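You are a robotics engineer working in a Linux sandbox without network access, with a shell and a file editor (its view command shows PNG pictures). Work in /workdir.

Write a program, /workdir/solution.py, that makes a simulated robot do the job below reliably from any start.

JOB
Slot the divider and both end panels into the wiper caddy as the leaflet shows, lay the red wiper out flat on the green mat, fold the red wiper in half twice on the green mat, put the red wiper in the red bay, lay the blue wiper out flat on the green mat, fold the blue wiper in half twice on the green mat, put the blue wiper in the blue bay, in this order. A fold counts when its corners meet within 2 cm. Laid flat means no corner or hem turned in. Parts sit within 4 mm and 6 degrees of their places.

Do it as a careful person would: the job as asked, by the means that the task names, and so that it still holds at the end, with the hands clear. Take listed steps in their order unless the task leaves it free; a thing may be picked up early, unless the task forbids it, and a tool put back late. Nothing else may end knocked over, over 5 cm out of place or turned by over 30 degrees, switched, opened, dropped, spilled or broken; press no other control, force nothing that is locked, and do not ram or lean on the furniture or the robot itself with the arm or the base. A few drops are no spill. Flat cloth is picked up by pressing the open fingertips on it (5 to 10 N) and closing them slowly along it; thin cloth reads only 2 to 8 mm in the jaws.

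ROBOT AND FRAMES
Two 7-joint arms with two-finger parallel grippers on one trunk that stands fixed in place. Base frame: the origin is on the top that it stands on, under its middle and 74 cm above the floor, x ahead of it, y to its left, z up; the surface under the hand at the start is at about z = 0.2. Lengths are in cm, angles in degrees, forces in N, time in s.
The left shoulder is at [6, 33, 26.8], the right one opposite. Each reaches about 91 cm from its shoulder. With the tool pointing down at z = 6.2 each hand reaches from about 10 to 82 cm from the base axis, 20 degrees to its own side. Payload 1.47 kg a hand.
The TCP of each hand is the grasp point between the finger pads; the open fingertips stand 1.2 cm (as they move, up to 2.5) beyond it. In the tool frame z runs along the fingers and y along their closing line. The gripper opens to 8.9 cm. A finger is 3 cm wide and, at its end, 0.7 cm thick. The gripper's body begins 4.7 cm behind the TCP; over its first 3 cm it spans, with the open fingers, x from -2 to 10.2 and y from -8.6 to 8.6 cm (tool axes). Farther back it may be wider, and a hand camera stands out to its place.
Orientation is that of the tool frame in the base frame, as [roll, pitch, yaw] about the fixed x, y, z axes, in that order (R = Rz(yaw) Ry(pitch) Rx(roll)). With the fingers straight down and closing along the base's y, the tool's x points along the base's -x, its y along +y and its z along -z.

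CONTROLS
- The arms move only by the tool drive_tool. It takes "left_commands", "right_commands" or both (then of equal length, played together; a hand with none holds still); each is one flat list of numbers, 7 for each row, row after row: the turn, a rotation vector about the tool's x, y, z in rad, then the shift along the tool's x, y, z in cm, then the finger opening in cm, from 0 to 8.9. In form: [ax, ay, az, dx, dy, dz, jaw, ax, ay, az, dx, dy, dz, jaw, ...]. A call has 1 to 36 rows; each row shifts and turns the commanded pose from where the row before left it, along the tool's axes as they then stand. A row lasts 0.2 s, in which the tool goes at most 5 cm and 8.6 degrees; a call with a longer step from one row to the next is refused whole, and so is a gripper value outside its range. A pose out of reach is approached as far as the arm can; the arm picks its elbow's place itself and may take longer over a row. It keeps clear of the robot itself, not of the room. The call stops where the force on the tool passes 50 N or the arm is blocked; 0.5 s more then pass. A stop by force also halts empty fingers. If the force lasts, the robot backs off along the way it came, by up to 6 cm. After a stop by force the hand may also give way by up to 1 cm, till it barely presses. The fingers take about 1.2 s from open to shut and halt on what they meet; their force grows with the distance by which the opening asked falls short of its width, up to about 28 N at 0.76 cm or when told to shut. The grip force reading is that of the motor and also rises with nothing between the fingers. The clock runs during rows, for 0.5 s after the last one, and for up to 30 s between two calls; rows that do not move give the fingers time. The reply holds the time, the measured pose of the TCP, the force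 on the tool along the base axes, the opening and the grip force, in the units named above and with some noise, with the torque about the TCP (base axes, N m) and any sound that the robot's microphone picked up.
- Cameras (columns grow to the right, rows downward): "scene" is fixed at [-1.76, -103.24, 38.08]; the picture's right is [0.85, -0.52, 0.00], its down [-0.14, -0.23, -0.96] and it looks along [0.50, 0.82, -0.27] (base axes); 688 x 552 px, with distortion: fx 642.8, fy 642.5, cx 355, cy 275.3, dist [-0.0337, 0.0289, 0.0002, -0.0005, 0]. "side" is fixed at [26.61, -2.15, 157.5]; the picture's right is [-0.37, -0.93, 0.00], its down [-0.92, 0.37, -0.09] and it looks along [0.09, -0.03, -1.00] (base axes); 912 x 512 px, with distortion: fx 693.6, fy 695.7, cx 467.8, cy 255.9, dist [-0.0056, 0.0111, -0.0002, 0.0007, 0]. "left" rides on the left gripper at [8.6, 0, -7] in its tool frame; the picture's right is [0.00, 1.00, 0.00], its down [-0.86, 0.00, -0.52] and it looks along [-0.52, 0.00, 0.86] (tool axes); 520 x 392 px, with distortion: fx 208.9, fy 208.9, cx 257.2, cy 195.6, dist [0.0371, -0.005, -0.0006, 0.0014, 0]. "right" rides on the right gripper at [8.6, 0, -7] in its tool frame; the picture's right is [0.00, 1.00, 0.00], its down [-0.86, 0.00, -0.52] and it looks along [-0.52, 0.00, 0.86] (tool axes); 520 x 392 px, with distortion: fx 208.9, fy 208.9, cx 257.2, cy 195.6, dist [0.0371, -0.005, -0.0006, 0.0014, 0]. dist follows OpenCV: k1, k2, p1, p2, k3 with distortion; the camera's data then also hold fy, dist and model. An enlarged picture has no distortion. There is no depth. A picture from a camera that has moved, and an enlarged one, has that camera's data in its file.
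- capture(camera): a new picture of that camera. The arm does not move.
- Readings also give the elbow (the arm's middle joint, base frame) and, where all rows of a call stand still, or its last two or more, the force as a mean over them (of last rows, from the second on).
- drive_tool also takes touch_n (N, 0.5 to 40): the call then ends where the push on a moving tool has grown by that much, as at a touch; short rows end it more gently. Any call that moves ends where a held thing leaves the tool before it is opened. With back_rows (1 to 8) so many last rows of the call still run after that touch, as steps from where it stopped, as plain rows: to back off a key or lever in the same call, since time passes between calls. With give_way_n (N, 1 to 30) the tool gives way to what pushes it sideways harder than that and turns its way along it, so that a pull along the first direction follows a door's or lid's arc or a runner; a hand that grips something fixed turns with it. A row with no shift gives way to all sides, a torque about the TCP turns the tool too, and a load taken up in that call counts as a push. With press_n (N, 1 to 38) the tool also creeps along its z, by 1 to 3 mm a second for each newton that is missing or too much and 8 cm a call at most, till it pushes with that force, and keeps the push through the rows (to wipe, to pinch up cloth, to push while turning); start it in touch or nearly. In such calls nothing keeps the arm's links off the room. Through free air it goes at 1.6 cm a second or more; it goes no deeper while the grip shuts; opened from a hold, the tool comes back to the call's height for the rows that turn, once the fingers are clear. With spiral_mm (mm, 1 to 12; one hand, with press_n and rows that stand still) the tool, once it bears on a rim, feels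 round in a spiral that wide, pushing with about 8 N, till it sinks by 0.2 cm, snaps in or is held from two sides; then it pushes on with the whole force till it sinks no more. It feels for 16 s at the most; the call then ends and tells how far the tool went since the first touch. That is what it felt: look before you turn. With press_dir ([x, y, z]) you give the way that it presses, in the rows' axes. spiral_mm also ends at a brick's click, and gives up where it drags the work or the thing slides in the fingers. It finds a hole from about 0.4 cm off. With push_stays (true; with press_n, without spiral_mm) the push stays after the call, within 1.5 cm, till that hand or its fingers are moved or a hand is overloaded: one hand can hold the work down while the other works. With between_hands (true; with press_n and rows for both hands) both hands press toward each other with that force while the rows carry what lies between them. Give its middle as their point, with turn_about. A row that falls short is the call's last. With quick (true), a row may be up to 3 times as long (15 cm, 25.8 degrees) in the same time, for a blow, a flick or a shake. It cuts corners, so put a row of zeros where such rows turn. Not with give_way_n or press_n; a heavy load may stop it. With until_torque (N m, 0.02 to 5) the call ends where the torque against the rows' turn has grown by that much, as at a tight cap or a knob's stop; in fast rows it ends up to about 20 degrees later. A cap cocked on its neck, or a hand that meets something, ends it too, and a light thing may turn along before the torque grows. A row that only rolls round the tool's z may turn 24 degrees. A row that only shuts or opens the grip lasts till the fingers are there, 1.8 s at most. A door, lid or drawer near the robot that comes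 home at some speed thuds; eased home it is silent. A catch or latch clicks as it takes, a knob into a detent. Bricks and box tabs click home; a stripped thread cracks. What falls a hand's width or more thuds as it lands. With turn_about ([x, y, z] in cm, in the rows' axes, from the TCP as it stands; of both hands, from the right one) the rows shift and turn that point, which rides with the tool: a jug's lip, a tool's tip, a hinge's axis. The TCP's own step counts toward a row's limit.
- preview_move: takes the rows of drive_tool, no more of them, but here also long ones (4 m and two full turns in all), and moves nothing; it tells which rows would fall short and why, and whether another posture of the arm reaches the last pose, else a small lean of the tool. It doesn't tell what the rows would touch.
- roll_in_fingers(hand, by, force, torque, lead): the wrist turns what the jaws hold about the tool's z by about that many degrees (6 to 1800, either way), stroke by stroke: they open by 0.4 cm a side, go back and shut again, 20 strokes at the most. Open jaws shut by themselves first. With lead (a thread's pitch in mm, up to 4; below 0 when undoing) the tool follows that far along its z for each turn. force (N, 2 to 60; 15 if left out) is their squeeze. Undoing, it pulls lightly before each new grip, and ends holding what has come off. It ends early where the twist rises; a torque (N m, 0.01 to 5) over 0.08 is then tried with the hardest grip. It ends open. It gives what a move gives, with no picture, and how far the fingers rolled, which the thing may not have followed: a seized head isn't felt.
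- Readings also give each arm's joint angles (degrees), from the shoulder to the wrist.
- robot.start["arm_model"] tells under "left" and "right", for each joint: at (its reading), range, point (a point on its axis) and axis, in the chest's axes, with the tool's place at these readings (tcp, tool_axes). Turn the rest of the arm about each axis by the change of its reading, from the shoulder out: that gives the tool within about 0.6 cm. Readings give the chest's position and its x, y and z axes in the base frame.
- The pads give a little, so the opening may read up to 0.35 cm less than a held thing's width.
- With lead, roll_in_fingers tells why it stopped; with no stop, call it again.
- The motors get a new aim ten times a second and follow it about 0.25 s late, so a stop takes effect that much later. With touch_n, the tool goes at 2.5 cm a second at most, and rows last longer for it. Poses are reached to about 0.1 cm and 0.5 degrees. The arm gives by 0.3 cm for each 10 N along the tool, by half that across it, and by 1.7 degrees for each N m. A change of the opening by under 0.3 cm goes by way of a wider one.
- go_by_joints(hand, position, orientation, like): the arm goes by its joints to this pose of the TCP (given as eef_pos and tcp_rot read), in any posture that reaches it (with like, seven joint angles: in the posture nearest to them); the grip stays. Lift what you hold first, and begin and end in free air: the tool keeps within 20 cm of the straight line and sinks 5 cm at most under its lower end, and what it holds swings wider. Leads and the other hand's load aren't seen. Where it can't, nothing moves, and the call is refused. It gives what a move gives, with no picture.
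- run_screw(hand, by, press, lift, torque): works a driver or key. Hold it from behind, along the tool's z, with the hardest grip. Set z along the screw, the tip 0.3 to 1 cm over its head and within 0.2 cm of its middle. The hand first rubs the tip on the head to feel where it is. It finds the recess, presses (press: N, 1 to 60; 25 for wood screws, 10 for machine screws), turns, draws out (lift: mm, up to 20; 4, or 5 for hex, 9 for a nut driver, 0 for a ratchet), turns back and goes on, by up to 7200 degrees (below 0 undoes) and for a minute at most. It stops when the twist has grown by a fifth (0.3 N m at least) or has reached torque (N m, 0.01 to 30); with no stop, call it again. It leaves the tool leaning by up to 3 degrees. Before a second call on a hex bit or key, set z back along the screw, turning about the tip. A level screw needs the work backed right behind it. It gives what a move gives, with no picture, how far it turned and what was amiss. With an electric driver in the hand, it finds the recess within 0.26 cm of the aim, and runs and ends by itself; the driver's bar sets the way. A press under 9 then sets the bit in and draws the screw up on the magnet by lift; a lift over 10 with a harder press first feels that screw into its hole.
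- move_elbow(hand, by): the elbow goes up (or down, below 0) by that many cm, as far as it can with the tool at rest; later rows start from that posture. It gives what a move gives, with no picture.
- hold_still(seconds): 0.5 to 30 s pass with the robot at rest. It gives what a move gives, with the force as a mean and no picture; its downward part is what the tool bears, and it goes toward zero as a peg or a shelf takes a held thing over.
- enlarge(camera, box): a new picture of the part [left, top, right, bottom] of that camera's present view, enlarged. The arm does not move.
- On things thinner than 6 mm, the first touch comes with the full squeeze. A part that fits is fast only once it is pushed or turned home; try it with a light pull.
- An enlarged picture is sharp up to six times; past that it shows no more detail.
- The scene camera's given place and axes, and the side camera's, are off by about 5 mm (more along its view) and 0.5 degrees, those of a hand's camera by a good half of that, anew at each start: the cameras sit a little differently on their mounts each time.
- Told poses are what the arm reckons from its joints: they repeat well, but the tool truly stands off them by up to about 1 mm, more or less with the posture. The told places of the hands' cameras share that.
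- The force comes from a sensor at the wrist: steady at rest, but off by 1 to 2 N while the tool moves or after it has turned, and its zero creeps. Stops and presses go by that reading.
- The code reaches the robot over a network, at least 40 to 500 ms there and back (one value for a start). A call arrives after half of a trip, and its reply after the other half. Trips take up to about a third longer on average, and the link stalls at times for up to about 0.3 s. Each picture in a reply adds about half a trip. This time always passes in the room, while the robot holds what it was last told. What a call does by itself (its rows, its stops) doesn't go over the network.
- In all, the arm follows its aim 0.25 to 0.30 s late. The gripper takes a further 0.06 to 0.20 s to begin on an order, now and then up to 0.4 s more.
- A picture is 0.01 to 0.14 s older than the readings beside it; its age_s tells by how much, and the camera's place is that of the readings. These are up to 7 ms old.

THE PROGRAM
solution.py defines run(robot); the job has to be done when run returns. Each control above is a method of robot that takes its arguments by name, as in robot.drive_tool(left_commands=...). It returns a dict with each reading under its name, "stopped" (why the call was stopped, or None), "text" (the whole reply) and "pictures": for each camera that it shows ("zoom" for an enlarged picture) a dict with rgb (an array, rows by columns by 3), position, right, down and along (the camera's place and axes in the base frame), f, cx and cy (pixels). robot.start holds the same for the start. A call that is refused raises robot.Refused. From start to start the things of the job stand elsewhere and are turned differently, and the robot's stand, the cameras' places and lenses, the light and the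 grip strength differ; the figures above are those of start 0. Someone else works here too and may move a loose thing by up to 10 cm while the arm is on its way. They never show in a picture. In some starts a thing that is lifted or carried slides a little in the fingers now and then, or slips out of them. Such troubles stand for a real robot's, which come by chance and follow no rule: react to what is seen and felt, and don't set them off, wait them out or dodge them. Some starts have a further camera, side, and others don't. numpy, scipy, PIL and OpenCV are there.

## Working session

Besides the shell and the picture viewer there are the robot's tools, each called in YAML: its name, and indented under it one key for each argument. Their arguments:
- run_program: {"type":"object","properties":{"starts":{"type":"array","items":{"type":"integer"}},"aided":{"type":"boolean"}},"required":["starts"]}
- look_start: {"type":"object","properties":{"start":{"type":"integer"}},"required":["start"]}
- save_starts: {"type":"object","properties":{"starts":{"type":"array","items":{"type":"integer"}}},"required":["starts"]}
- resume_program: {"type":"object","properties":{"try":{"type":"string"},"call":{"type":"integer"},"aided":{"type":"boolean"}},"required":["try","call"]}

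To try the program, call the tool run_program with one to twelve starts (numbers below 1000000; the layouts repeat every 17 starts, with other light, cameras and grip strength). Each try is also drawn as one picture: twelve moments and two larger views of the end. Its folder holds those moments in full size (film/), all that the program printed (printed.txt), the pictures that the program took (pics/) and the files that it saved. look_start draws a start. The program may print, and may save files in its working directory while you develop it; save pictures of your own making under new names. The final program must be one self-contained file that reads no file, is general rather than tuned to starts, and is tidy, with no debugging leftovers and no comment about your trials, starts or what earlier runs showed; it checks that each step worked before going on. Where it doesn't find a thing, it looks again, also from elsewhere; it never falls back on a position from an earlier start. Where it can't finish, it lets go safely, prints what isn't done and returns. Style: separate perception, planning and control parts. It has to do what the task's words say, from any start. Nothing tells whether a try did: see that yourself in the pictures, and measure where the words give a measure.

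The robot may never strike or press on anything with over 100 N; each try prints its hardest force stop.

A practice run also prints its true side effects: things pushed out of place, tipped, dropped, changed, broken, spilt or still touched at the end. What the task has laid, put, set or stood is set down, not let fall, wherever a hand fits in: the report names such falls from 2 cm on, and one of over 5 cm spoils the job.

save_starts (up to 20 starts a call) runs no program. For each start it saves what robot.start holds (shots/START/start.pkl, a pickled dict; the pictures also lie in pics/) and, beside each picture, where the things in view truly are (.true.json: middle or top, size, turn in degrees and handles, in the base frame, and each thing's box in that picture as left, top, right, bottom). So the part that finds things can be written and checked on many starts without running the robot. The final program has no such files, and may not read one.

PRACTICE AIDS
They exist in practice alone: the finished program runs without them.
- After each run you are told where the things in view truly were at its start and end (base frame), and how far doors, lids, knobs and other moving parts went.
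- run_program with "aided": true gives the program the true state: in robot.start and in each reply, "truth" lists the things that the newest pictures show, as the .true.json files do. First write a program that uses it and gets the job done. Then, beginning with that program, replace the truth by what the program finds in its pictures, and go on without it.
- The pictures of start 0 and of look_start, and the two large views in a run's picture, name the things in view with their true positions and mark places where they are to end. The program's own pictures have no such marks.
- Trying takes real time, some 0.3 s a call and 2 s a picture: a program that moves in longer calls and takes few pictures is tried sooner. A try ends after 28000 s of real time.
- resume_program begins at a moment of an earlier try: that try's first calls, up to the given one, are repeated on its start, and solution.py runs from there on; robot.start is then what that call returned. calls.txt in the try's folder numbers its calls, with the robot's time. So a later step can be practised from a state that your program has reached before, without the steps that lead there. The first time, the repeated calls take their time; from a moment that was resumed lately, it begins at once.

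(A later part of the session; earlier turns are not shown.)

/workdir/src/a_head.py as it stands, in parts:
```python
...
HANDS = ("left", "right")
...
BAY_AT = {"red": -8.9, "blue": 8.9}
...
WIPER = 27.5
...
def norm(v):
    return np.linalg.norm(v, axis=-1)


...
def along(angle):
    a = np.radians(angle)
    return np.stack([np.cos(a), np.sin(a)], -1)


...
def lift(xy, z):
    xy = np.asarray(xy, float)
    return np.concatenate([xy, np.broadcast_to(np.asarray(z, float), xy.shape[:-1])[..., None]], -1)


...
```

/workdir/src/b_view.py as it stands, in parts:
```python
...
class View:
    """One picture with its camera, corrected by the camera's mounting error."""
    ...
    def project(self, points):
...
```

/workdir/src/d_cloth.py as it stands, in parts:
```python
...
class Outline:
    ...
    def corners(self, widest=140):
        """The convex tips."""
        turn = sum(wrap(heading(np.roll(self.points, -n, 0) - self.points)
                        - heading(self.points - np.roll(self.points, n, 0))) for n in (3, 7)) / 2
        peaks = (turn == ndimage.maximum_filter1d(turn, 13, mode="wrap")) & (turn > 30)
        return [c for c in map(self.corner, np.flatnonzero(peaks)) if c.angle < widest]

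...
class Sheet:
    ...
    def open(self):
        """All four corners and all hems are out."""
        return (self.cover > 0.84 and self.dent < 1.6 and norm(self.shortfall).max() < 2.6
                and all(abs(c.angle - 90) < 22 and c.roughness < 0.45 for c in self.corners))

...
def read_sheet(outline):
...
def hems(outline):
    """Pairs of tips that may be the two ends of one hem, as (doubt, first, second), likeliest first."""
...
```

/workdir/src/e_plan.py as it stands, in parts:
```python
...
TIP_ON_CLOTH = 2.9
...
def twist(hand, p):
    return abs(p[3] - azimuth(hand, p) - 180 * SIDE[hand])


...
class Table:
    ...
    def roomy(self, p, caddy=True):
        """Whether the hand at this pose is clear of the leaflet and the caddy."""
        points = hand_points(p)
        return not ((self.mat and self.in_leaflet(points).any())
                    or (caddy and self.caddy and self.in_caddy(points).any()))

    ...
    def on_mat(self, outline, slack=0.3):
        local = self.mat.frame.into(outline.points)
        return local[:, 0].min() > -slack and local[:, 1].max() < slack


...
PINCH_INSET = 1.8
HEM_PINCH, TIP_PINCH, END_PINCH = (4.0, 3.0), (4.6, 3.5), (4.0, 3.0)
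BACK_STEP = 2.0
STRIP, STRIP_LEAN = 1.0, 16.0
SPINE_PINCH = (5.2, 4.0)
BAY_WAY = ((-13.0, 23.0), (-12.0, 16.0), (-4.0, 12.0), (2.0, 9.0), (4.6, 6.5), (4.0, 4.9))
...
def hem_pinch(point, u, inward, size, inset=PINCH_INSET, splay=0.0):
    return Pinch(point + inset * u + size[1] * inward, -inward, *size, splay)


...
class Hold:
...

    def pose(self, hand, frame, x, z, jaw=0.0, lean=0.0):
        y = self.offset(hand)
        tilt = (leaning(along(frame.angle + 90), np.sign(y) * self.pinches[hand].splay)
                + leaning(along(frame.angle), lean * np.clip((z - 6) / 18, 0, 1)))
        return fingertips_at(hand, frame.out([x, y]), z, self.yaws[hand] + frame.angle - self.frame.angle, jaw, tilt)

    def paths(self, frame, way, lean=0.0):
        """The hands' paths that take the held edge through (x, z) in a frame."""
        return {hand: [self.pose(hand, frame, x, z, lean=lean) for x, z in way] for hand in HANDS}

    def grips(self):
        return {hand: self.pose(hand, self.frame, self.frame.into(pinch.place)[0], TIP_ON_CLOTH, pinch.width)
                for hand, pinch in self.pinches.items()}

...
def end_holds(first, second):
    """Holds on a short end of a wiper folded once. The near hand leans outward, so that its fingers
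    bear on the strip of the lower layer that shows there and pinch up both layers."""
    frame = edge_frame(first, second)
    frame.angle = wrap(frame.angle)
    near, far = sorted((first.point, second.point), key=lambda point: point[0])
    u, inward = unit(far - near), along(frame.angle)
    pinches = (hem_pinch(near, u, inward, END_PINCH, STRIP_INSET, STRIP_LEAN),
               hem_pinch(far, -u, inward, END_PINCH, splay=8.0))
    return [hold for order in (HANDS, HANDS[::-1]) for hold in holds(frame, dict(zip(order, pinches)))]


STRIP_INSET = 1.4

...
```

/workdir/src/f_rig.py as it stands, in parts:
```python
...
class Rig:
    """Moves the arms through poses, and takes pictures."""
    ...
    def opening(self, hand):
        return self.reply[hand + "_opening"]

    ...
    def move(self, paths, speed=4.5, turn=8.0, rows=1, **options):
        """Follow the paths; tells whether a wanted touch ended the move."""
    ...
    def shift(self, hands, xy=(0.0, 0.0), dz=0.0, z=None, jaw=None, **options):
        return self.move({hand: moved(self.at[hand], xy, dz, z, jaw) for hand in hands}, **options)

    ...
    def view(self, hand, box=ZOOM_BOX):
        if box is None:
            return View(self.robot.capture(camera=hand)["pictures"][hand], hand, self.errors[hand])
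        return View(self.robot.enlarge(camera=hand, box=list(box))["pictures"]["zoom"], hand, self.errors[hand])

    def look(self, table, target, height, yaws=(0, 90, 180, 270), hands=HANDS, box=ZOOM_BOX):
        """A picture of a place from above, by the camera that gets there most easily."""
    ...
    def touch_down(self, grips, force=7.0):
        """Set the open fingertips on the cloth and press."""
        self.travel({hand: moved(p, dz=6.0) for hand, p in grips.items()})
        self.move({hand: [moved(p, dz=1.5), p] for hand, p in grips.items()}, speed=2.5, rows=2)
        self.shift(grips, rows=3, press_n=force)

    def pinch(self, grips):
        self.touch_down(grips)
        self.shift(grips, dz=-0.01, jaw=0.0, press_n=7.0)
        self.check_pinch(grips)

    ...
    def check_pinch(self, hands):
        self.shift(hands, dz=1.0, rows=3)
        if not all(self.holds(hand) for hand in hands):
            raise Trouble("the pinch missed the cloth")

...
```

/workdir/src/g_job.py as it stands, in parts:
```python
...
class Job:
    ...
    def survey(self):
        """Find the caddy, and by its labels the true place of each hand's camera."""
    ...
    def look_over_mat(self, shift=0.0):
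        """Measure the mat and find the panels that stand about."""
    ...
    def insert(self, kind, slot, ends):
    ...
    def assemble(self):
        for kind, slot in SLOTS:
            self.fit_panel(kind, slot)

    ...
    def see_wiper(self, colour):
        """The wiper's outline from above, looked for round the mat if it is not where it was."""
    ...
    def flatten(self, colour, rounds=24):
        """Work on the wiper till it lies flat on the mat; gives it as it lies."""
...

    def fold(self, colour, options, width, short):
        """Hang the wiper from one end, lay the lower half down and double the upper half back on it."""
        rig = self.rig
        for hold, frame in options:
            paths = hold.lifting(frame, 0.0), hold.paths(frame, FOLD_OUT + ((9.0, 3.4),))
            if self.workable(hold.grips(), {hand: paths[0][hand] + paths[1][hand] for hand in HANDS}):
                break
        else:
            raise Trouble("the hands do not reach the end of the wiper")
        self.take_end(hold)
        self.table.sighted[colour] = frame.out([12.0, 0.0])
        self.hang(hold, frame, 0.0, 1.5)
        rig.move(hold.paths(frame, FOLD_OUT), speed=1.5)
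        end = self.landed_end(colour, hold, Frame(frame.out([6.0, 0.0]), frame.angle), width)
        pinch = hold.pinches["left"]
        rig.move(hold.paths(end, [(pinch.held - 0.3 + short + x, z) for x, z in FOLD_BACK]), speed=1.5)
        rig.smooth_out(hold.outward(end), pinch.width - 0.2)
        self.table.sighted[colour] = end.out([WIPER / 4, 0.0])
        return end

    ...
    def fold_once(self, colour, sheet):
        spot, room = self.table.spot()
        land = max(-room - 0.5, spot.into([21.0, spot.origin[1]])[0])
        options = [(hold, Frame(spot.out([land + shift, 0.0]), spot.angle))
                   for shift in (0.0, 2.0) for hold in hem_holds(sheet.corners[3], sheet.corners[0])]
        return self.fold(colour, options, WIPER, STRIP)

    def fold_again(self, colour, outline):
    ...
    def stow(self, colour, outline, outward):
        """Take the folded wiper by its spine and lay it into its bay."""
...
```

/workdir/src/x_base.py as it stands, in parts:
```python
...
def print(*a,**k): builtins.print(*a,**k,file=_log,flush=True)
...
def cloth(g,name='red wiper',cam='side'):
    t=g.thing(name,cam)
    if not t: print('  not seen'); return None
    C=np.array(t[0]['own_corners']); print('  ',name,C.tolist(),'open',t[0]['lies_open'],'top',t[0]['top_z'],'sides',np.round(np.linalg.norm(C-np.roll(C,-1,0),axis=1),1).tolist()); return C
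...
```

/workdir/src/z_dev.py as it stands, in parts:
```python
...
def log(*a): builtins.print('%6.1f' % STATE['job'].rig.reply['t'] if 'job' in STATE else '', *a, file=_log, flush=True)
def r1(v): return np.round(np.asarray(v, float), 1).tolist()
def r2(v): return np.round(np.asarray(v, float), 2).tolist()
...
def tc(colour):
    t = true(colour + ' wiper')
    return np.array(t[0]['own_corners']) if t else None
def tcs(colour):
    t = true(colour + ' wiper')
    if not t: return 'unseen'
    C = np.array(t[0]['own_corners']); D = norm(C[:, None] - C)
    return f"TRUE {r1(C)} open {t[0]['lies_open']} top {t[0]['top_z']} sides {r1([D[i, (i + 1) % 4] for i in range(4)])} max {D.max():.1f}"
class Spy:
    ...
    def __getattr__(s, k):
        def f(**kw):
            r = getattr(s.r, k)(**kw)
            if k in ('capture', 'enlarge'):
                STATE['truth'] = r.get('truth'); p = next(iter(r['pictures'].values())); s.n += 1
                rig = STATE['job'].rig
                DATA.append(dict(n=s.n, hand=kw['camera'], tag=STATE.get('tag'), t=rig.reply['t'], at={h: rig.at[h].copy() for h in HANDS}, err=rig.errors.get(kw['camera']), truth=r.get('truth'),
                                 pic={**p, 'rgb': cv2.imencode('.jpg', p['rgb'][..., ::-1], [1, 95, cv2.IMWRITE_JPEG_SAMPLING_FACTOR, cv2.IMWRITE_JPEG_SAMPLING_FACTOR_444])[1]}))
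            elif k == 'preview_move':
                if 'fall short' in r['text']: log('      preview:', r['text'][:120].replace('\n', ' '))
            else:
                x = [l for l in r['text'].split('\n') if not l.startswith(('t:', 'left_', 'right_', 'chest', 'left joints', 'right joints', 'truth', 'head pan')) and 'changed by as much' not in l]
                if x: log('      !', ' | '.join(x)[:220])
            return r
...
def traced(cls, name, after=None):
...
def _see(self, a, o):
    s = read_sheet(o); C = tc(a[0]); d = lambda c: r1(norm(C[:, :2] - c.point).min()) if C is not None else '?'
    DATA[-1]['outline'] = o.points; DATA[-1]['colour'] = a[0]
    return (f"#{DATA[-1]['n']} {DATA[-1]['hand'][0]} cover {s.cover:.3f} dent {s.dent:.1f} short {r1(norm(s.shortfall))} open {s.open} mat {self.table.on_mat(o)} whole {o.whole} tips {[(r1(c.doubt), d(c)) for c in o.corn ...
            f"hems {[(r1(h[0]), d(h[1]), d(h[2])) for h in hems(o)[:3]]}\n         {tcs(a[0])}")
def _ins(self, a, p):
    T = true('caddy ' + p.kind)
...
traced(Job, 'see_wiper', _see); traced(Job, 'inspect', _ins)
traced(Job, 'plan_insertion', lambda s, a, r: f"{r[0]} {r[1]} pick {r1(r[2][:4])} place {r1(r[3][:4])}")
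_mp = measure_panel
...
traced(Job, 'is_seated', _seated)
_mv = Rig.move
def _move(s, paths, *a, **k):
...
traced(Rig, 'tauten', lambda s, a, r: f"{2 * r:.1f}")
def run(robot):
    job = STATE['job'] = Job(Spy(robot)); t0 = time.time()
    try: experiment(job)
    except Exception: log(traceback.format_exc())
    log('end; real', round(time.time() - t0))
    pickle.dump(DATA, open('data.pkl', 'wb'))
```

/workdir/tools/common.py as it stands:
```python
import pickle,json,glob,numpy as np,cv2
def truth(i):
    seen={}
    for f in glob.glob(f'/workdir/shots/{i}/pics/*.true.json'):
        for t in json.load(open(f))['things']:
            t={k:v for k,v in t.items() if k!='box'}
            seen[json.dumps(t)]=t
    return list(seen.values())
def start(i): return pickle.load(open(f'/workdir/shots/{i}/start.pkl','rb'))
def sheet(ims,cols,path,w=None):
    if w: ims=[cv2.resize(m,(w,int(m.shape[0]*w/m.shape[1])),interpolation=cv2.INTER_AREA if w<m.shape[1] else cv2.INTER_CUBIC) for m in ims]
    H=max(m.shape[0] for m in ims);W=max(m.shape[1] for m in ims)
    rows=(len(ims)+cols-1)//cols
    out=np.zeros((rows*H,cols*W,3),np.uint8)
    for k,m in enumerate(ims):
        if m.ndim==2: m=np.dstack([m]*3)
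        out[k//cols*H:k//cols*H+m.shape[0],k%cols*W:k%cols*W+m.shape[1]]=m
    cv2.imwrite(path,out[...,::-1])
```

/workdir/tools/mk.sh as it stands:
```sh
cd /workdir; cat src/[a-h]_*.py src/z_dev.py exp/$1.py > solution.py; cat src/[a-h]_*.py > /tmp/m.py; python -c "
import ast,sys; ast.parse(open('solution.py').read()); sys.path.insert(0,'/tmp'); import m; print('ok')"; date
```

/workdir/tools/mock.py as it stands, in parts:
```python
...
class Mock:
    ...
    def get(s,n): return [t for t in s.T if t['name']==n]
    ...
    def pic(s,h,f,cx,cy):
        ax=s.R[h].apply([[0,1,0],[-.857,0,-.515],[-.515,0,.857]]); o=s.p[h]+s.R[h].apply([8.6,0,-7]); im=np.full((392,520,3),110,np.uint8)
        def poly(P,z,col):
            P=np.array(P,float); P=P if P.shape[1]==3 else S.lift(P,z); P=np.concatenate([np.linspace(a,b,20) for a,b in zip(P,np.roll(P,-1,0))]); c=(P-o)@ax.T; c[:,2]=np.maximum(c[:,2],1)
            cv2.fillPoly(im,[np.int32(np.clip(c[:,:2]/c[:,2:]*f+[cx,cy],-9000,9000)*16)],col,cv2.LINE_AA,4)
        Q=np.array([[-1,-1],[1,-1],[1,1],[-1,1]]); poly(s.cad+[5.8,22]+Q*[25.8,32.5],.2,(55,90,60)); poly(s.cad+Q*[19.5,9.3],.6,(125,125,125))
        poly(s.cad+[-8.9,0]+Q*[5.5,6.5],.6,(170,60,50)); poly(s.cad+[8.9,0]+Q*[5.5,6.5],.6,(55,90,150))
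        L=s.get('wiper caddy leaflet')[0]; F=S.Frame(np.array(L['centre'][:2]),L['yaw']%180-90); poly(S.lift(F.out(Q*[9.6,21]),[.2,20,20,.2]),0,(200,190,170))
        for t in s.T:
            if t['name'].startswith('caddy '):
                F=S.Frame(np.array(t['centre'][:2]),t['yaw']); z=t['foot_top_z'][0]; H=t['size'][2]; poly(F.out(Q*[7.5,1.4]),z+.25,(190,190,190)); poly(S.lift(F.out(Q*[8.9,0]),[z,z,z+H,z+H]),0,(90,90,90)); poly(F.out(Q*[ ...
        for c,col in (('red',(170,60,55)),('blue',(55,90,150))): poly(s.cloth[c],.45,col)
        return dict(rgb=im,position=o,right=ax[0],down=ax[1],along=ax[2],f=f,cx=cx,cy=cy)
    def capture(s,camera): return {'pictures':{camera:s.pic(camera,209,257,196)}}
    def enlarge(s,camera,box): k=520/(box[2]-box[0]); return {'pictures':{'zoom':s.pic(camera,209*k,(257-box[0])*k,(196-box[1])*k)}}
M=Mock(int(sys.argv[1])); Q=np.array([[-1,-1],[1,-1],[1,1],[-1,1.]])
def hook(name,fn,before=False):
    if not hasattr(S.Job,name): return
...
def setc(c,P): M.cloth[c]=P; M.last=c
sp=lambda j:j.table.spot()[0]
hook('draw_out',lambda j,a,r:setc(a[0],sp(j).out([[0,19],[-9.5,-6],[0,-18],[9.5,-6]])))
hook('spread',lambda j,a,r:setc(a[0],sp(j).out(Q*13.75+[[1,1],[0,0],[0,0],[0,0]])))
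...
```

View /workdir/v/a.png

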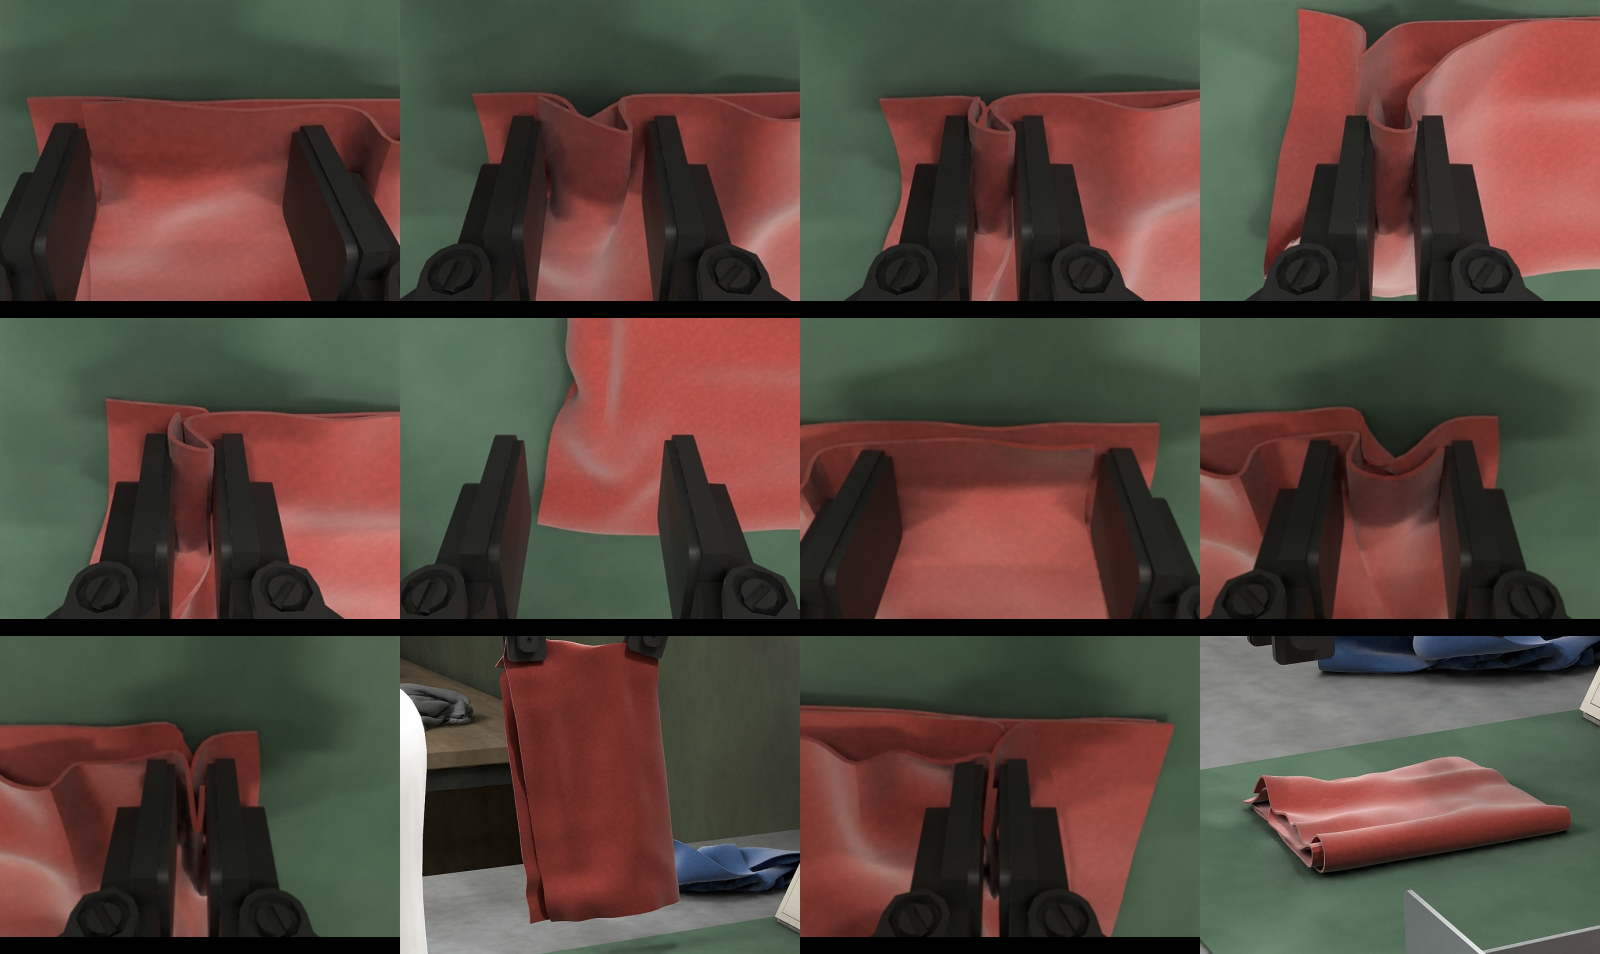

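```bash
cd /workdir && python - <<'E'
import sys; sys.path.insert(0,'tools')
from common import *
p='src/e_plan.py'; s=open(p).read()
s=s.replace("(4.0, 3.0), (4.6, 3.5), (4.0, 3.0)","(4.0, 3.0), (4.6, 3.5), (4.0, 2.8)").replace("STRIP_INSET = 1.4","STRIP_INSET = 1.7").replace("STRIP, STRIP_LEAN = 1.0, 16.0","STRIP, STRIP_LEAN, SKEW = 1.2, 18.0, 0.0")
s=s.replace("def pose(self, hand, frame, x, z, jaw=0.0, lean=0.0):","def pose(self, hand, frame, x, z, jaw=0.0, lean=0.0, roll=0.0):")
s=s.replace("lean * np.clip((z - 6) / 18, 0, 1)))\n        return fingertips_at","lean * np.clip((z - 6) / 18, 0, 1) - roll))\n        return fingertips_at")
s=s.replace("hem_pinch(far, -u, inward, END_PINCH, splay=8.0))","hem_pinch(far, -u, inward, END_PINCH, splay=max(8.0, 21 - STRIP_LEAN)))")
open(p,'w').write(s)
p='src/g_job.py'; s=open(p).read()
s=s.replace("def fold(self, colour, options, width, short):","def fold(self, colour, options, width, short, skew=0.0):")
s=s.replace("        pinch = hold.pinches[\"left\"]\n","        pinch, end.origin = hold.pinches[\"left\"], end.out([0.0, skew])\n")
s=s.replace("return self.fold(colour, options, WIPER, STRIP)","return self.fold(colour, options, WIPER, STRIP, SKEW)")
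open(p,'w').write(s)
p='src/z_dev.py'; s=open(p).read()
s=s.replace('''    return (f"#{DATA[-1]['n']} {DATA[-1]['hand'][0]} cover {s.cover:.3f} dent {s.dent:.1f} short {r1(norm(s.shortfall))} open {s.open} mat {self.table.on_mat(o)} whole {o.whole} tips {[(r1(c.doubt), d(c)) for c in o.corners()]} "
            f"hems {[(r1(h[0]), d(h[1]), d(h[2])) for h in hems(o)[:3]]}\\n         {tcs(a[0])}")''','''    return (f"#{DATA[-1]['n']} {DATA[-1]['hand'][0]} cover {s.cover:.3f} dent {s.dent:.1f} size {r1(s.size)} short {r1(norm(s.shortfall).max())} open {s.open} flat {s.flat} mat {self.table.on_mat(o)} whole {o.whole}\\n         {tcs(a[0])}")''')
s=s.replace('''f"{r[0]} {r[1]} pick {r1(r[2][:4])} place {r1(r[3][:4])}"''','''f"{r[0]} {r[1]} pick {r1(r[2][:4])} place {r1(r[3][-1][:4])}"''')
i=s.index("_mv = Rig.move"); j=s.index("def run(robot)")
s=s[:i]+'''traced(Rig, 'slot_panel', lambda s, a, r: f"{r} {r2(s.at[a[0]][2] - a[1][-1][2] - 1)}")
traced(Job, 'landed_end', lambda s, a, r: f"#{DATA[-1]['n']} {r1(r.origin)} {r.angle:.1f} {tcs(a[0])}")
def _dist(c):
    C = tc(STATE['colour']); return r1(norm(C[:, :2] - c.point).min()) if C is not None else '?'
traced(Job, 'plan_spread', lambda s, a, r: f"{r1(a[0].point)} {r1(a[1].point)} off {_dist(a[0])} {_dist(a[1])} ang {a[0].angle:.0f} {a[1].angle:.0f} " + (f"lean {r[2]} land {r[1][0][0]:.1f} end {r[1][-1][0]:.1f} w {[p.width for p in r[0].pinches.values()]} yaws {r1(list(r[0].yaws.values()))}" if r else 'NONE'))
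for _n in ('insert', 'draw_out', 'spread', 'slide_sheet', 'flatten', 'fold_once', 'fold_again', 'stow', 'let_go'): traced(Job, _n)
traced(Rig, 'check_pinch', lambda s, a, r: {h: s.opening(h) for h in a[0]})
traced(Rig, 'tauten', lambda s, a, r: f"{r:.1f} gap {norm(s.at['left'][:2] - s.at['right'][:2]):.1f}")
def peek(label, at=None, half=14):
    job = STATE['job']; rig = job.rig; v = View(rig.robot.start['pictures']['scene']); old = STATE.get('tag'); STATE['tag'] = label
    at = np.mean([rig.at[h][:3] for h in HANDS], 0) - [0, 0, 3] if at is None else np.array(at, float)
    u, w = v.project(at); r = half * v.focal[0] / norm(at - v.eye); u = np.clip(u, r, 687 - r); w = np.clip(w, .8 * r, 551 - .8 * r)
    rig.robot.enlarge(camera='scene', box=[int(u - r), int(w - .8 * r), int(u + r), int(w + .8 * r)]); STATE['tag'] = old
    log('   peek', label, f"#{DATA[-1]['n']}", tcs(STATE['colour']))
def handpeek(label, h):
    old = STATE.get('tag'); STATE['tag'] = label; STATE['job'].rig.view(h, [150, 140, 370, 306]); STATE['tag'] = old
    log('   peek', label, f"#{DATA[-1]['n']}", tcs(STATE['colour']))
STARTS = '''+repr({round(start(i)['pictures']['scene']['f'],3):i for i in list(range(34))+[37,54,71]+list(range(1001,1021))})+'''
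def start_number(job): return STARTS.get(round(job.rig.robot.start['pictures']['scene']['f'], 3), 0)
T0 = time.time()
'''+s[j:]
open(p,'w').write(s)
print(len({round(start(i)['pictures']['scene']['f'],3):i for i in list(range(34))+[37,54,71]+list(range(1001,1021))}))
p='tools/mock.py'; s=open(p).read()
i=s.index("hook('draw_out'"); 
s=s[:i]+'''hook('draw_out',lambda j,a,r:setc(a[0],sp(j).out([[0,19],[-6.5,-6],[0,-18],[6.5,-6]])))
def spr(j,a,r):
    n=M.stage[a[0]]; M.stage[a[0]]+=1
    setc(a[0],sp(j).out([[[-9,0],[9,-18],[9,18]],Q*[12.5,13.75]+[-4,0],Q*13.75+[-3,0],Q*13.75][min(n,3)]))
hook('spread',spr)
hook('slide_sheet',lambda j,a,r:setc(a[0],M.cloth[a[0]]+[a[2],0]))
hook('landed_end',lambda j,a,r:setc(a[0],a[2].out((Q+[1,0])*[7,a[3]/2])),True)
hook('fold_once',lambda j,a,r:setc(a[0],r.out((Q+[1,0])*[6.9,13.75])))
hook('fold_again',lambda j,a,r:setc(a[0],r.out((Q+[1,0])*[6.9,6.9])))
S.run(M); print(open('log.txt').read())
'''
s=s.replace("def enlarge(s,camera,box): k=","def enlarge(s,camera,box):\n        if camera=='scene': camera='left'\n        k=")
open(p,'w').write(s)
E
cat > exp/f2.py <<'E'
def staged(rig, hold, near, steps):
    """steps: (near (outer, inner, roll), far (outer, inner, roll), rows, force)"""
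    def poses(n, f, down):
        out = {}
        for h in HANDS:
            a, b, roll = n if h == near else f
            out[h] = hold.pose(h, hold.frame, (a + b) / 2, TIP_ON_CLOTH, b - a, roll=roll)
            if down: out[h][2] = rig.at[h][2]
        return out
    rig.touch_down(poses(*steps[0][:2], False), steps[0][3])
    for n, f, rows, force in steps[1:]:
        if n[0] == n[1]: handpeek('before_shut', near)
        rig.move(poses(n, f, True), rows=rows, press_n=force)
    rig.shift(HANDS, rows=2); handpeek('shut', near); rig.check_pinch(HANDS)
def take_end(self, hold):
    rig = self.rig
    if STATE['fold'] == 1: return rig.pinch(hold.grips())
    near = min(HANDS, key=lambda h: hold.pinches[h].place[0]); F = (.8, 4.8, 0); S = (4.8, 4.8, 0); v = STATE['v']
    steps = {'V1': [((-.7, 4.8, -4), F, 0, 5), ((.9, 6.4, -4), F, 5, 5), ((.9, 6.4, 1.5), F, 4, 7), ((3.0, 5.6, 1.5), (2.8, 4.8, 0), 9, 7), ((4.8, 4.8, 2), S, 10, 7)],
             'V2': [((.6, 4.8, 0), F, 0, 7), ((2.8, 4.8, 0), (2.8, 4.8, 0), 9, 7), ((4.8, 4.8, 0), S, 9, 7)],
             'V3': [((-.6, 4.8, 5), F, 0, 7), ((2.4, 4.8, 6), (2.8, 4.8, 0), 12, 7), ((4.8, 4.8, 6), S, 10, 7)],
             'V4': [((.8, 4.8, 2.5), F, 0, 7), ((2.8, 4.8, 3), (2.8, 4.8, 0), 9, 7), ((4.8, 4.8, 3), S, 9, 7)]}[v]
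    staged(rig, hold, near, steps)
Job.take_end = take_end
_hang = Job.hang
def hang(self, hold, *a):
    _hang(self, hold, *a)
    if STATE.get('fold') == 2 or STATE['tag'] == 'spread': peek('hang', np.mean([self.rig.at[h][:3] for h in HANDS], 0) - [0, 0, 13], 20)
Job.hang = hang
_mv = Rig.move
def _move(s, paths, *a, **k):
    r = _mv(s, paths, *a, **k)
    if STATE.get('tag') == 'stow' and k.get('speed') in (2.0, 1.2):
        h = next(iter(paths)); handpeek('stow_h', h)
        if k.get('speed') == 2.0 and 'turn' not in k: peek('stow_s', s.at[h][:3] - [0, 0, 8], 11)
    return r
Rig.move = _move
def experiment(job):
    global HEM_PINCH, BACK_STEP, STRIP, STRIP_LEAN, SKEW, BAY_WAY
    n = [0, 1, 2, 3, 4, 5, 6, 7, 9, 12, 14, 16].index(start_number(job))
    job.survey(); job.assemble(); job.look_over_mat()
    for k, colour in enumerate(('red', 'blue')):
        if time.time() - T0 > 1700: return
        STATE['colour'] = colour; STATE['fold'] = 0
        HEM_PINCH = [(4.0, 3.0), (4.4, 2.8), (3.4, 3.2)][(n + k) % 3]; BACK_STEP = [2.0, 1.0][(n // 3) % 2]
        v = STATE['v'] = ['V1', 'V2', 'V3', 'V4'][(n + 2 * k) % 4]
        STRIP, STRIP_LEAN, SKEW = (1.2, 18.0, 0.0) if v == 'V2' else (0.0, 5.0, -1.3 * (v == 'V4'))
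        if (n // 4 + k) % 2: BAY_WAY = ((-7.0, 23.0), (-7.0, 16.0), (-5.0, 13.0), (2.0, 8.0), (4.6, 6.0), (4.0, 4.9))
        else: BAY_WAY = ((-13.0, 23.0), (-12.0, 16.0), (-4.0, 12.0), (2.0, 9.0), (4.6, 6.5), (4.0, 4.9))
        log('VARIANT', colour, HEM_PINCH, BACK_STEP, v, BAY_WAY[0])
        try: sheet = job.flatten(colour, 8)
        except Trouble:
            sheet = read_sheet(job.see_wiper(colour))
            if not sheet.open: return
        STATE['fold'] = 1; job.fold_once(colour, sheet); o = job.see_wiper(colour); peek('fold1', lift(o.middle, 0))
        STATE['fold'] = 2; end = job.fold_again(colour, o); o = job.see_wiper(colour); peek('fold2', lift(o.middle, 0), 10)
        job.stow(colour, o, along(end.angle))
        STATE['tag'] = 'bay'; job.rig.look(job.table, job.table.caddy.out([BAY_AT[colour], 0]), 28); log('FINAL', colour, tcs(colour))
E
sh tools/mk.sh f2 && python tools/mock.py 0 | cut -c1-200 | tail -70
```

```text
30
ok
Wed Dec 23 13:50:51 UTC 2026
         unseen
 486.8   plan_spread [36.2, -19.9] [36.2, 17.3] off ? ? ang 58 29 lean 15 land -20.8 end 2.2 w [4.6, 4.6] yaws [-0.6, 0.3]
 486.8 > spread blue 15
 497.6   check_pinch {'left': 0.22, 'right': 0.22}
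 505.6   tauten 2.7 gap 35.7
 505.6    peek hang #60 unseen
 525.6   see_wiper #62 l cover 0.430 dent 11.5 size [5.5, 31.7] short 14.1 open False flat False mat False whole True
         unseen
 525.6   plan_spread [27.3, -1.7] [45.3, -19.7] off ? ? ang 91 45 NONE
 525.6   plan_spread [45.4, 16.5] [27.3, -1.7] off ? ? ang 45 91 NONE
 525.6   plan_spread [27.3, -1.7] [45.4, 16.5] off ? ? ang 91 45 NONE
 525.6   plan_spread [27.3, -1.7] [45.3, -19.7] off ? ? ang 91 45 NONE
 525.6 > draw_out blue
 538.4   check_pinch {'right': 0.22}
 559.6   see_wiper #64 r cover 0.321 dent 6.5 size [0.0, 37.3] short 14.6 open False flat False mat False whole True
         unseen
 559.6   plan_spread [36.2, -19.9] [36.2, 17.3] off ? ? ang 58 29 lean 15 land -20.8 end 2.2 w [4.6, 4.6] yaws [-0.5, 0.2]
 559.6 > spread blue 15
 570.4   check_pinch {'left': 0.22, 'right': 0.22}
 578.4   tauten 2.6 gap 35.8
 578.4    peek hang #65 unseen
 598.4   see_wiper #67 l cover 0.914 dent 0.2 size [25.1, 27.6] short 1.2 open True flat False mat False whole True
         unseen
 598.4 > slide_sheet blue -5.86809700207867
 621.6   see_wiper #69 l cover 0.914 dent 0.2 size [25.1, 27.6] short 1.2 open True flat False mat False whole True
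         unseen
 621.6   plan_spread [13.7, 11.9] [13.7, -15.7] off ? ? ang 90 89 lean 0 land 13.5 end -10.2 w [4.4, 4.4] yaws [270.0, -270.0]
 621.6 > spread blue 0
 630.0   check_pinch {'left': 0.22, 'right': 0.22}
 639.4   tauten 4.9 gap 34.0
 639.4    peek hang #70 unseen
 658.8   see_wiper #72 r cover 1.009 dent 0.2 size [27.6, 27.7] short 0.2 open True flat True mat False whole True
         unseen
 658.8 > slide_sheet blue 3.104339691637016
 658.8   TROUBLE in slide_sheet the hem of the wiper is out of reach
 658.8 > let_go
 660.8   see_wiper #74 r cover 1.006 dent 0.1 size [27.6, 27.7] short 0.2 open True flat True mat False whole True
         unseen
 660.8 > slide_sheet blue 3.0961243343212432
 660.8   TROUBLE in slide_sheet the hem of the wiper is out of reach
 660.8 > let_go
 660.8   TROUBLE in flatten the blue wiper does not come to lie flat
 662.4   see_wiper #76 r cover 1.006 dent 0.1 size [27.6, 27.7] short 0.2 open True flat True mat False whole True
         unseen
 662.4 > fold_once blue
 670.4   check_pinch {'left': 0.22, 'right': 0.22}
 676.0   tauten 1.4 gap 27.2
 683.4   landed_end #78 [27.0, -1.8] -0.4 unseen
 697.6   see_wiper #80 r cover 0.505 dent 0.2 size [13.9, 27.5] short 6.8 open False flat False mat True whole True
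         unseen
 697.6    peek fold1 #81 unseen
 697.6 > fold_again blue
 712.0    peek before_shut #82 unseen
 715.6    peek shut #83 unseen
 716.8   check_pinch {'left': 0.22, 'right': 0.22}
 722.4   tauten 1.4 gap 14.4
 722.4    peek hang #84 unseen
 729.8   landed_end #86 [33.8, 6.0] -90.4 unseen
 744.8   see_wiper #88 r cover 0.253 dent 0.1 size [13.8, 13.8] short 9.7 open False flat False mat True whole True
         unseen
 744.8    peek fold2 #89 unseen
 744.8 > stow blue
 754.4   check_pinch {'right': 0.22}
 757.2    peek stow_h #90 unseen
 757.2    peek stow_s #91 unseen
 761.2    peek stow_h #92 unseen
 766.4    peek stow_h #93 unseen
 771.2 FINAL blue unseen
 771.2 end; real 6
```

```bash
cd /workdir && python - <<'E'
import sys; sys.path.insert(0,'tools')
from common import *
import re
p='src/z_dev.py'; s=open(p).read()
key=lambda st:round(st['pictures']['scene']['f']+st['pictures']['scene']['position'][0]*7+st['pictures']['left']['f']*3,2)
D={key(start(i)):i for i in list(range(34))}; print(len(D))
s=re.sub(r"STARTS = .*\n","STARTS = "+repr({float(k):v for k,v in D.items()})+"\n",s)
s=re.sub(r"def start_number.*\n","def start_number(job):\n    P = job.rig.robot.start['pictures']; return STARTS.get(round(P['scene']['f'] + P['scene']['position'][0] * 7 + P['left']['f'] * 3, 2), 0)\n",s)
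s=s.replace("def peek(","""_wk = Job.workable
def _workable(s, grips, paths):
    r = _wk(s, grips, paths)
    if not r: log('      unworkable', [(h[0], k, 'L' * int(not s.table.roomy(p, caddy=False)) + 'R' * int(not s.table.roomy(p)) + 'T' * int(twist(h, p) >= 174), r1(p[:4])) for h in HANDS for k, p in enumerate([grips[h], *paths[h]]) if not s.table.roomy(p) or twist(h, p) >= 174][:2])
    return r
Job.workable = _workable
def peek(""",1)
open(p,'w').write(s)
E
sh tools/mk.sh f2 && python tools/mock.py 0 | cut -c1-200 | grep -E "unwork|plan_sp|look_over" | head -40
```

```text
34
ok
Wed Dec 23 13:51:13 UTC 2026
  29.4   look_over_mat [21.5, 13.5] -0.0 room 14.7 spot [36.2, -1.7] [('end panel', 0.74, [41.1, -18.8]), ('end panel', 0.68, [24.3, -4.5]), ('divider', 0.62, [24.1, -22.0]), ('divider', 0.39, [22.9, 
 130.2   look_over_mat [21.5, 13.5] 0.0 room 14.7 spot [36.2, -1.8] []
 163.6   plan_spread [36.3, 17.5] [36.3, -19.7] off ? ? ang 29 57 lean 15 land -20.8 end 2.2 w [4.6, 4.6] yaws [180.6, -180.6]
 201.6       unworkable [('l', 2, 'T', [33.2, 4.3, 18.0, -65.1]), ('l', 3, 'T', [36.2, 8.5, 30.0, -85.3])]
 201.6       unworkable [('l', 2, 'T', [33.2, 4.3, 18.0, -65.1]), ('l', 3, 'T', [36.2, 8.5, 30.0, -85.3])]
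 201.6       unworkable [('l', 2, 'T', [33.2, 4.3, 18.0, -65.1]), ('l', 3, 'T', [36.2, 8.5, 30.0, -85.3])]
 201.6       unworkable [('l', 2, 'T', [33.2, 4.3, 18.0, -65.1]), ('l', 3, 'T', [36.2, 8.5, 30.0, -85.3])]
 201.6       unworkable [('l', 2, 'T', [33.2, 4.3, 18.0, -65.1]), ('l', 3, 'T', [36.2, 8.5, 30.0, -85.3])]
 201.6       unworkable [('l', 2, 'T', [33.2, 4.3, 18.0, -65.1]), ('l', 3, 'T', [36.2, 8.5, 30.0, -85.3])]
 201.6   plan_spread [27.1, -1.9] [45.2, -19.9] off ? ? ang 91 46 NONE
 201.6       unworkable [('r', 0, 'T', [30.5, -2.7, 2.9, 45.2]), ('r', 1, 'T', [30.5, -2.7, 7.0, 45.2])]
 201.6       unworkable [('l', 0, 'T', [43.9, 13.1, 2.9, -22.8]), ('l', 1, 'T', [43.9, 13.1, 7.0, -22.8])]
 201.6       unworkable [('r', 0, 'T', [30.5, -2.7, 2.9, 45.2]), ('r', 1, 'T', [30.5, -2.7, 7.0, 45.2])]
 201.6       unworkable [('l', 0, 'T', [43.9, 13.1, 2.9, -22.8]), ('l', 1, 'T', [43.9, 13.1, 7.0, -22.8])]
 201.6       unworkable [('r', 0, 'T', [30.5, -2.7, 2.9, 45.2]), ('r', 1, 'T', [30.5, -2.7, 7.0, 45.2])]
 201.6       unworkable [('l', 0, 'T', [43.9, 13.1, 2.9, -22.8]), ('l', 1, 'T', [43.9, 13.1, 7.0, -22.8])]
 201.6   plan_spread [45.3, 16.3] [27.1, -1.9] off ? ? ang 44 91 NONE
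 201.6       unworkable [('l', 11, 'LR', [46.2, 8.2, 3.2, 198.8]), ('r', 11, 'LR', [46.2, -11.8, 3.2, -227.5])]
 201.6       unworkable [('l', 0, 'T', [43.9, 13.1, 2.9, -22.8]), ('l', 1, 'T', [43.9, 13.1, 7.0, -22.8])]
 201.6       unworkable [('l', 11, 'LR', [46.2, 8.2, 3.2, 198.8]), ('r', 11, 'LR', [46.2, -11.8, 3.2, -227.5])]
 201.6       unworkable [('l', 0, 'T', [43.9, 13.1, 2.9, -22.8]), ('l', 1, 'T', [43.9, 13.1, 7.0, -22.8])]
 201.6       unworkable [('l', 11, 'LR', [46.2, 8.2, 3.2, 198.8]), ('r', 11, 'LR', [46.2, -11.8, 3.2, -227.5])]
 201.6       unworkable [('l', 0, 'T', [43.9, 13.1, 2.9, -22.8]), ('l', 1, 'T', [43.9, 13.1, 7.0, -22.8])]
 201.6       unworkable [('l', 11, 'LR', [46.2, 8.2, 3.2, 198.8]), ('r', 11, 'LR', [46.2, -11.8, 3.2, -227.5])]
 201.6       unworkable [('l', 0, 'T', [43.9, 13.1, 2.9, -22.8]), ('l', 1, 'T', [43.9, 13.1, 7.0, -22.8])]
 201.6       unworkable [('l', 11, 'LR', [46.2, 8.2, 3.2, 198.8]), ('r', 11, 'LR', [46.2, -11.8, 3.2, -227.5])]
 201.6       unworkable [('l', 0, 'T', [43.9, 13.1, 2.9, -22.8]), ('l', 1, 'T', [44.0, 13.1, 7.0, -22.8])]
 201.6   plan_spread [27.1, -1.9] [45.3, 16.3] off ? ? ang 91 44 NONE
 201.6       unworkable [('l', 2, 'T', [33.2, 4.3, 18.0, -65.1]), ('l', 3, 'T', [36.2, 8.5, 30.0, -85.3])]
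 201.6       unworkable [('l', 2, 'T', [33.2, 4.3, 18.0, -65.1]), ('l', 3, 'T', [36.2, 8.5, 30.0, -85.3])]
 201.6       unworkable [('l', 2, 'T', [33.2, 4.3, 18.0, -65.1]), ('l', 3, 'T', [36.2, 8.5, 30.0, -85.3])]
 201.6       unworkable [('l', 2, 'T', [33.2, 4.3, 18.0, -65.1]), ('l', 3, 'T', [36.2, 8.5, 30.0, -85.3])]
 201.6       unworkable [('l', 2, 'T', [33.2, 4.3, 18.0, -65.1]), ('l', 3, 'T', [36.2, 8.5, 30.0, -85.3])]
 201.6       unworkable [('l', 2, 'T', [33.2, 4.3, 18.0, -65.1]), ('l', 3, 'T', [36.2, 8.5, 30.0, -85.3])]
 201.6   plan_spread [27.1, -1.9] [45.2, -19.9] off ? ? ang 91 46 NONE
 234.8   plan_spread [36.2, -19.9] [36.2, 17.3] off ? ? ang 58 29 lean 15 land -20.8 end 2.2 w [4.6, 4.6] yaws [-0.5, -180.0]
 293.4   plan_spread [13.8, 11.9] [13.8, -15.7] off ? ? ang 90 90 lean 0 land 13.5 end -10.2 w [4.0, 4.0] yaws [270.0, -270.0]
 330.6       unworkable [('r', 1, 'LR', [48.3, -13.8, 2.9, -270.0])]
 332.6       unworkable [('r', 1, 'LR', [48.3, -13.8, 2.9, -270.0])]
 486.8   plan_spread [36.2, -19.9] [36.2, 17.3] off ? ? ang 58 29 lean 15 land -20.8 end 2.2 w [4.6, 4.6] yaws [-0.6, 0.3]
```

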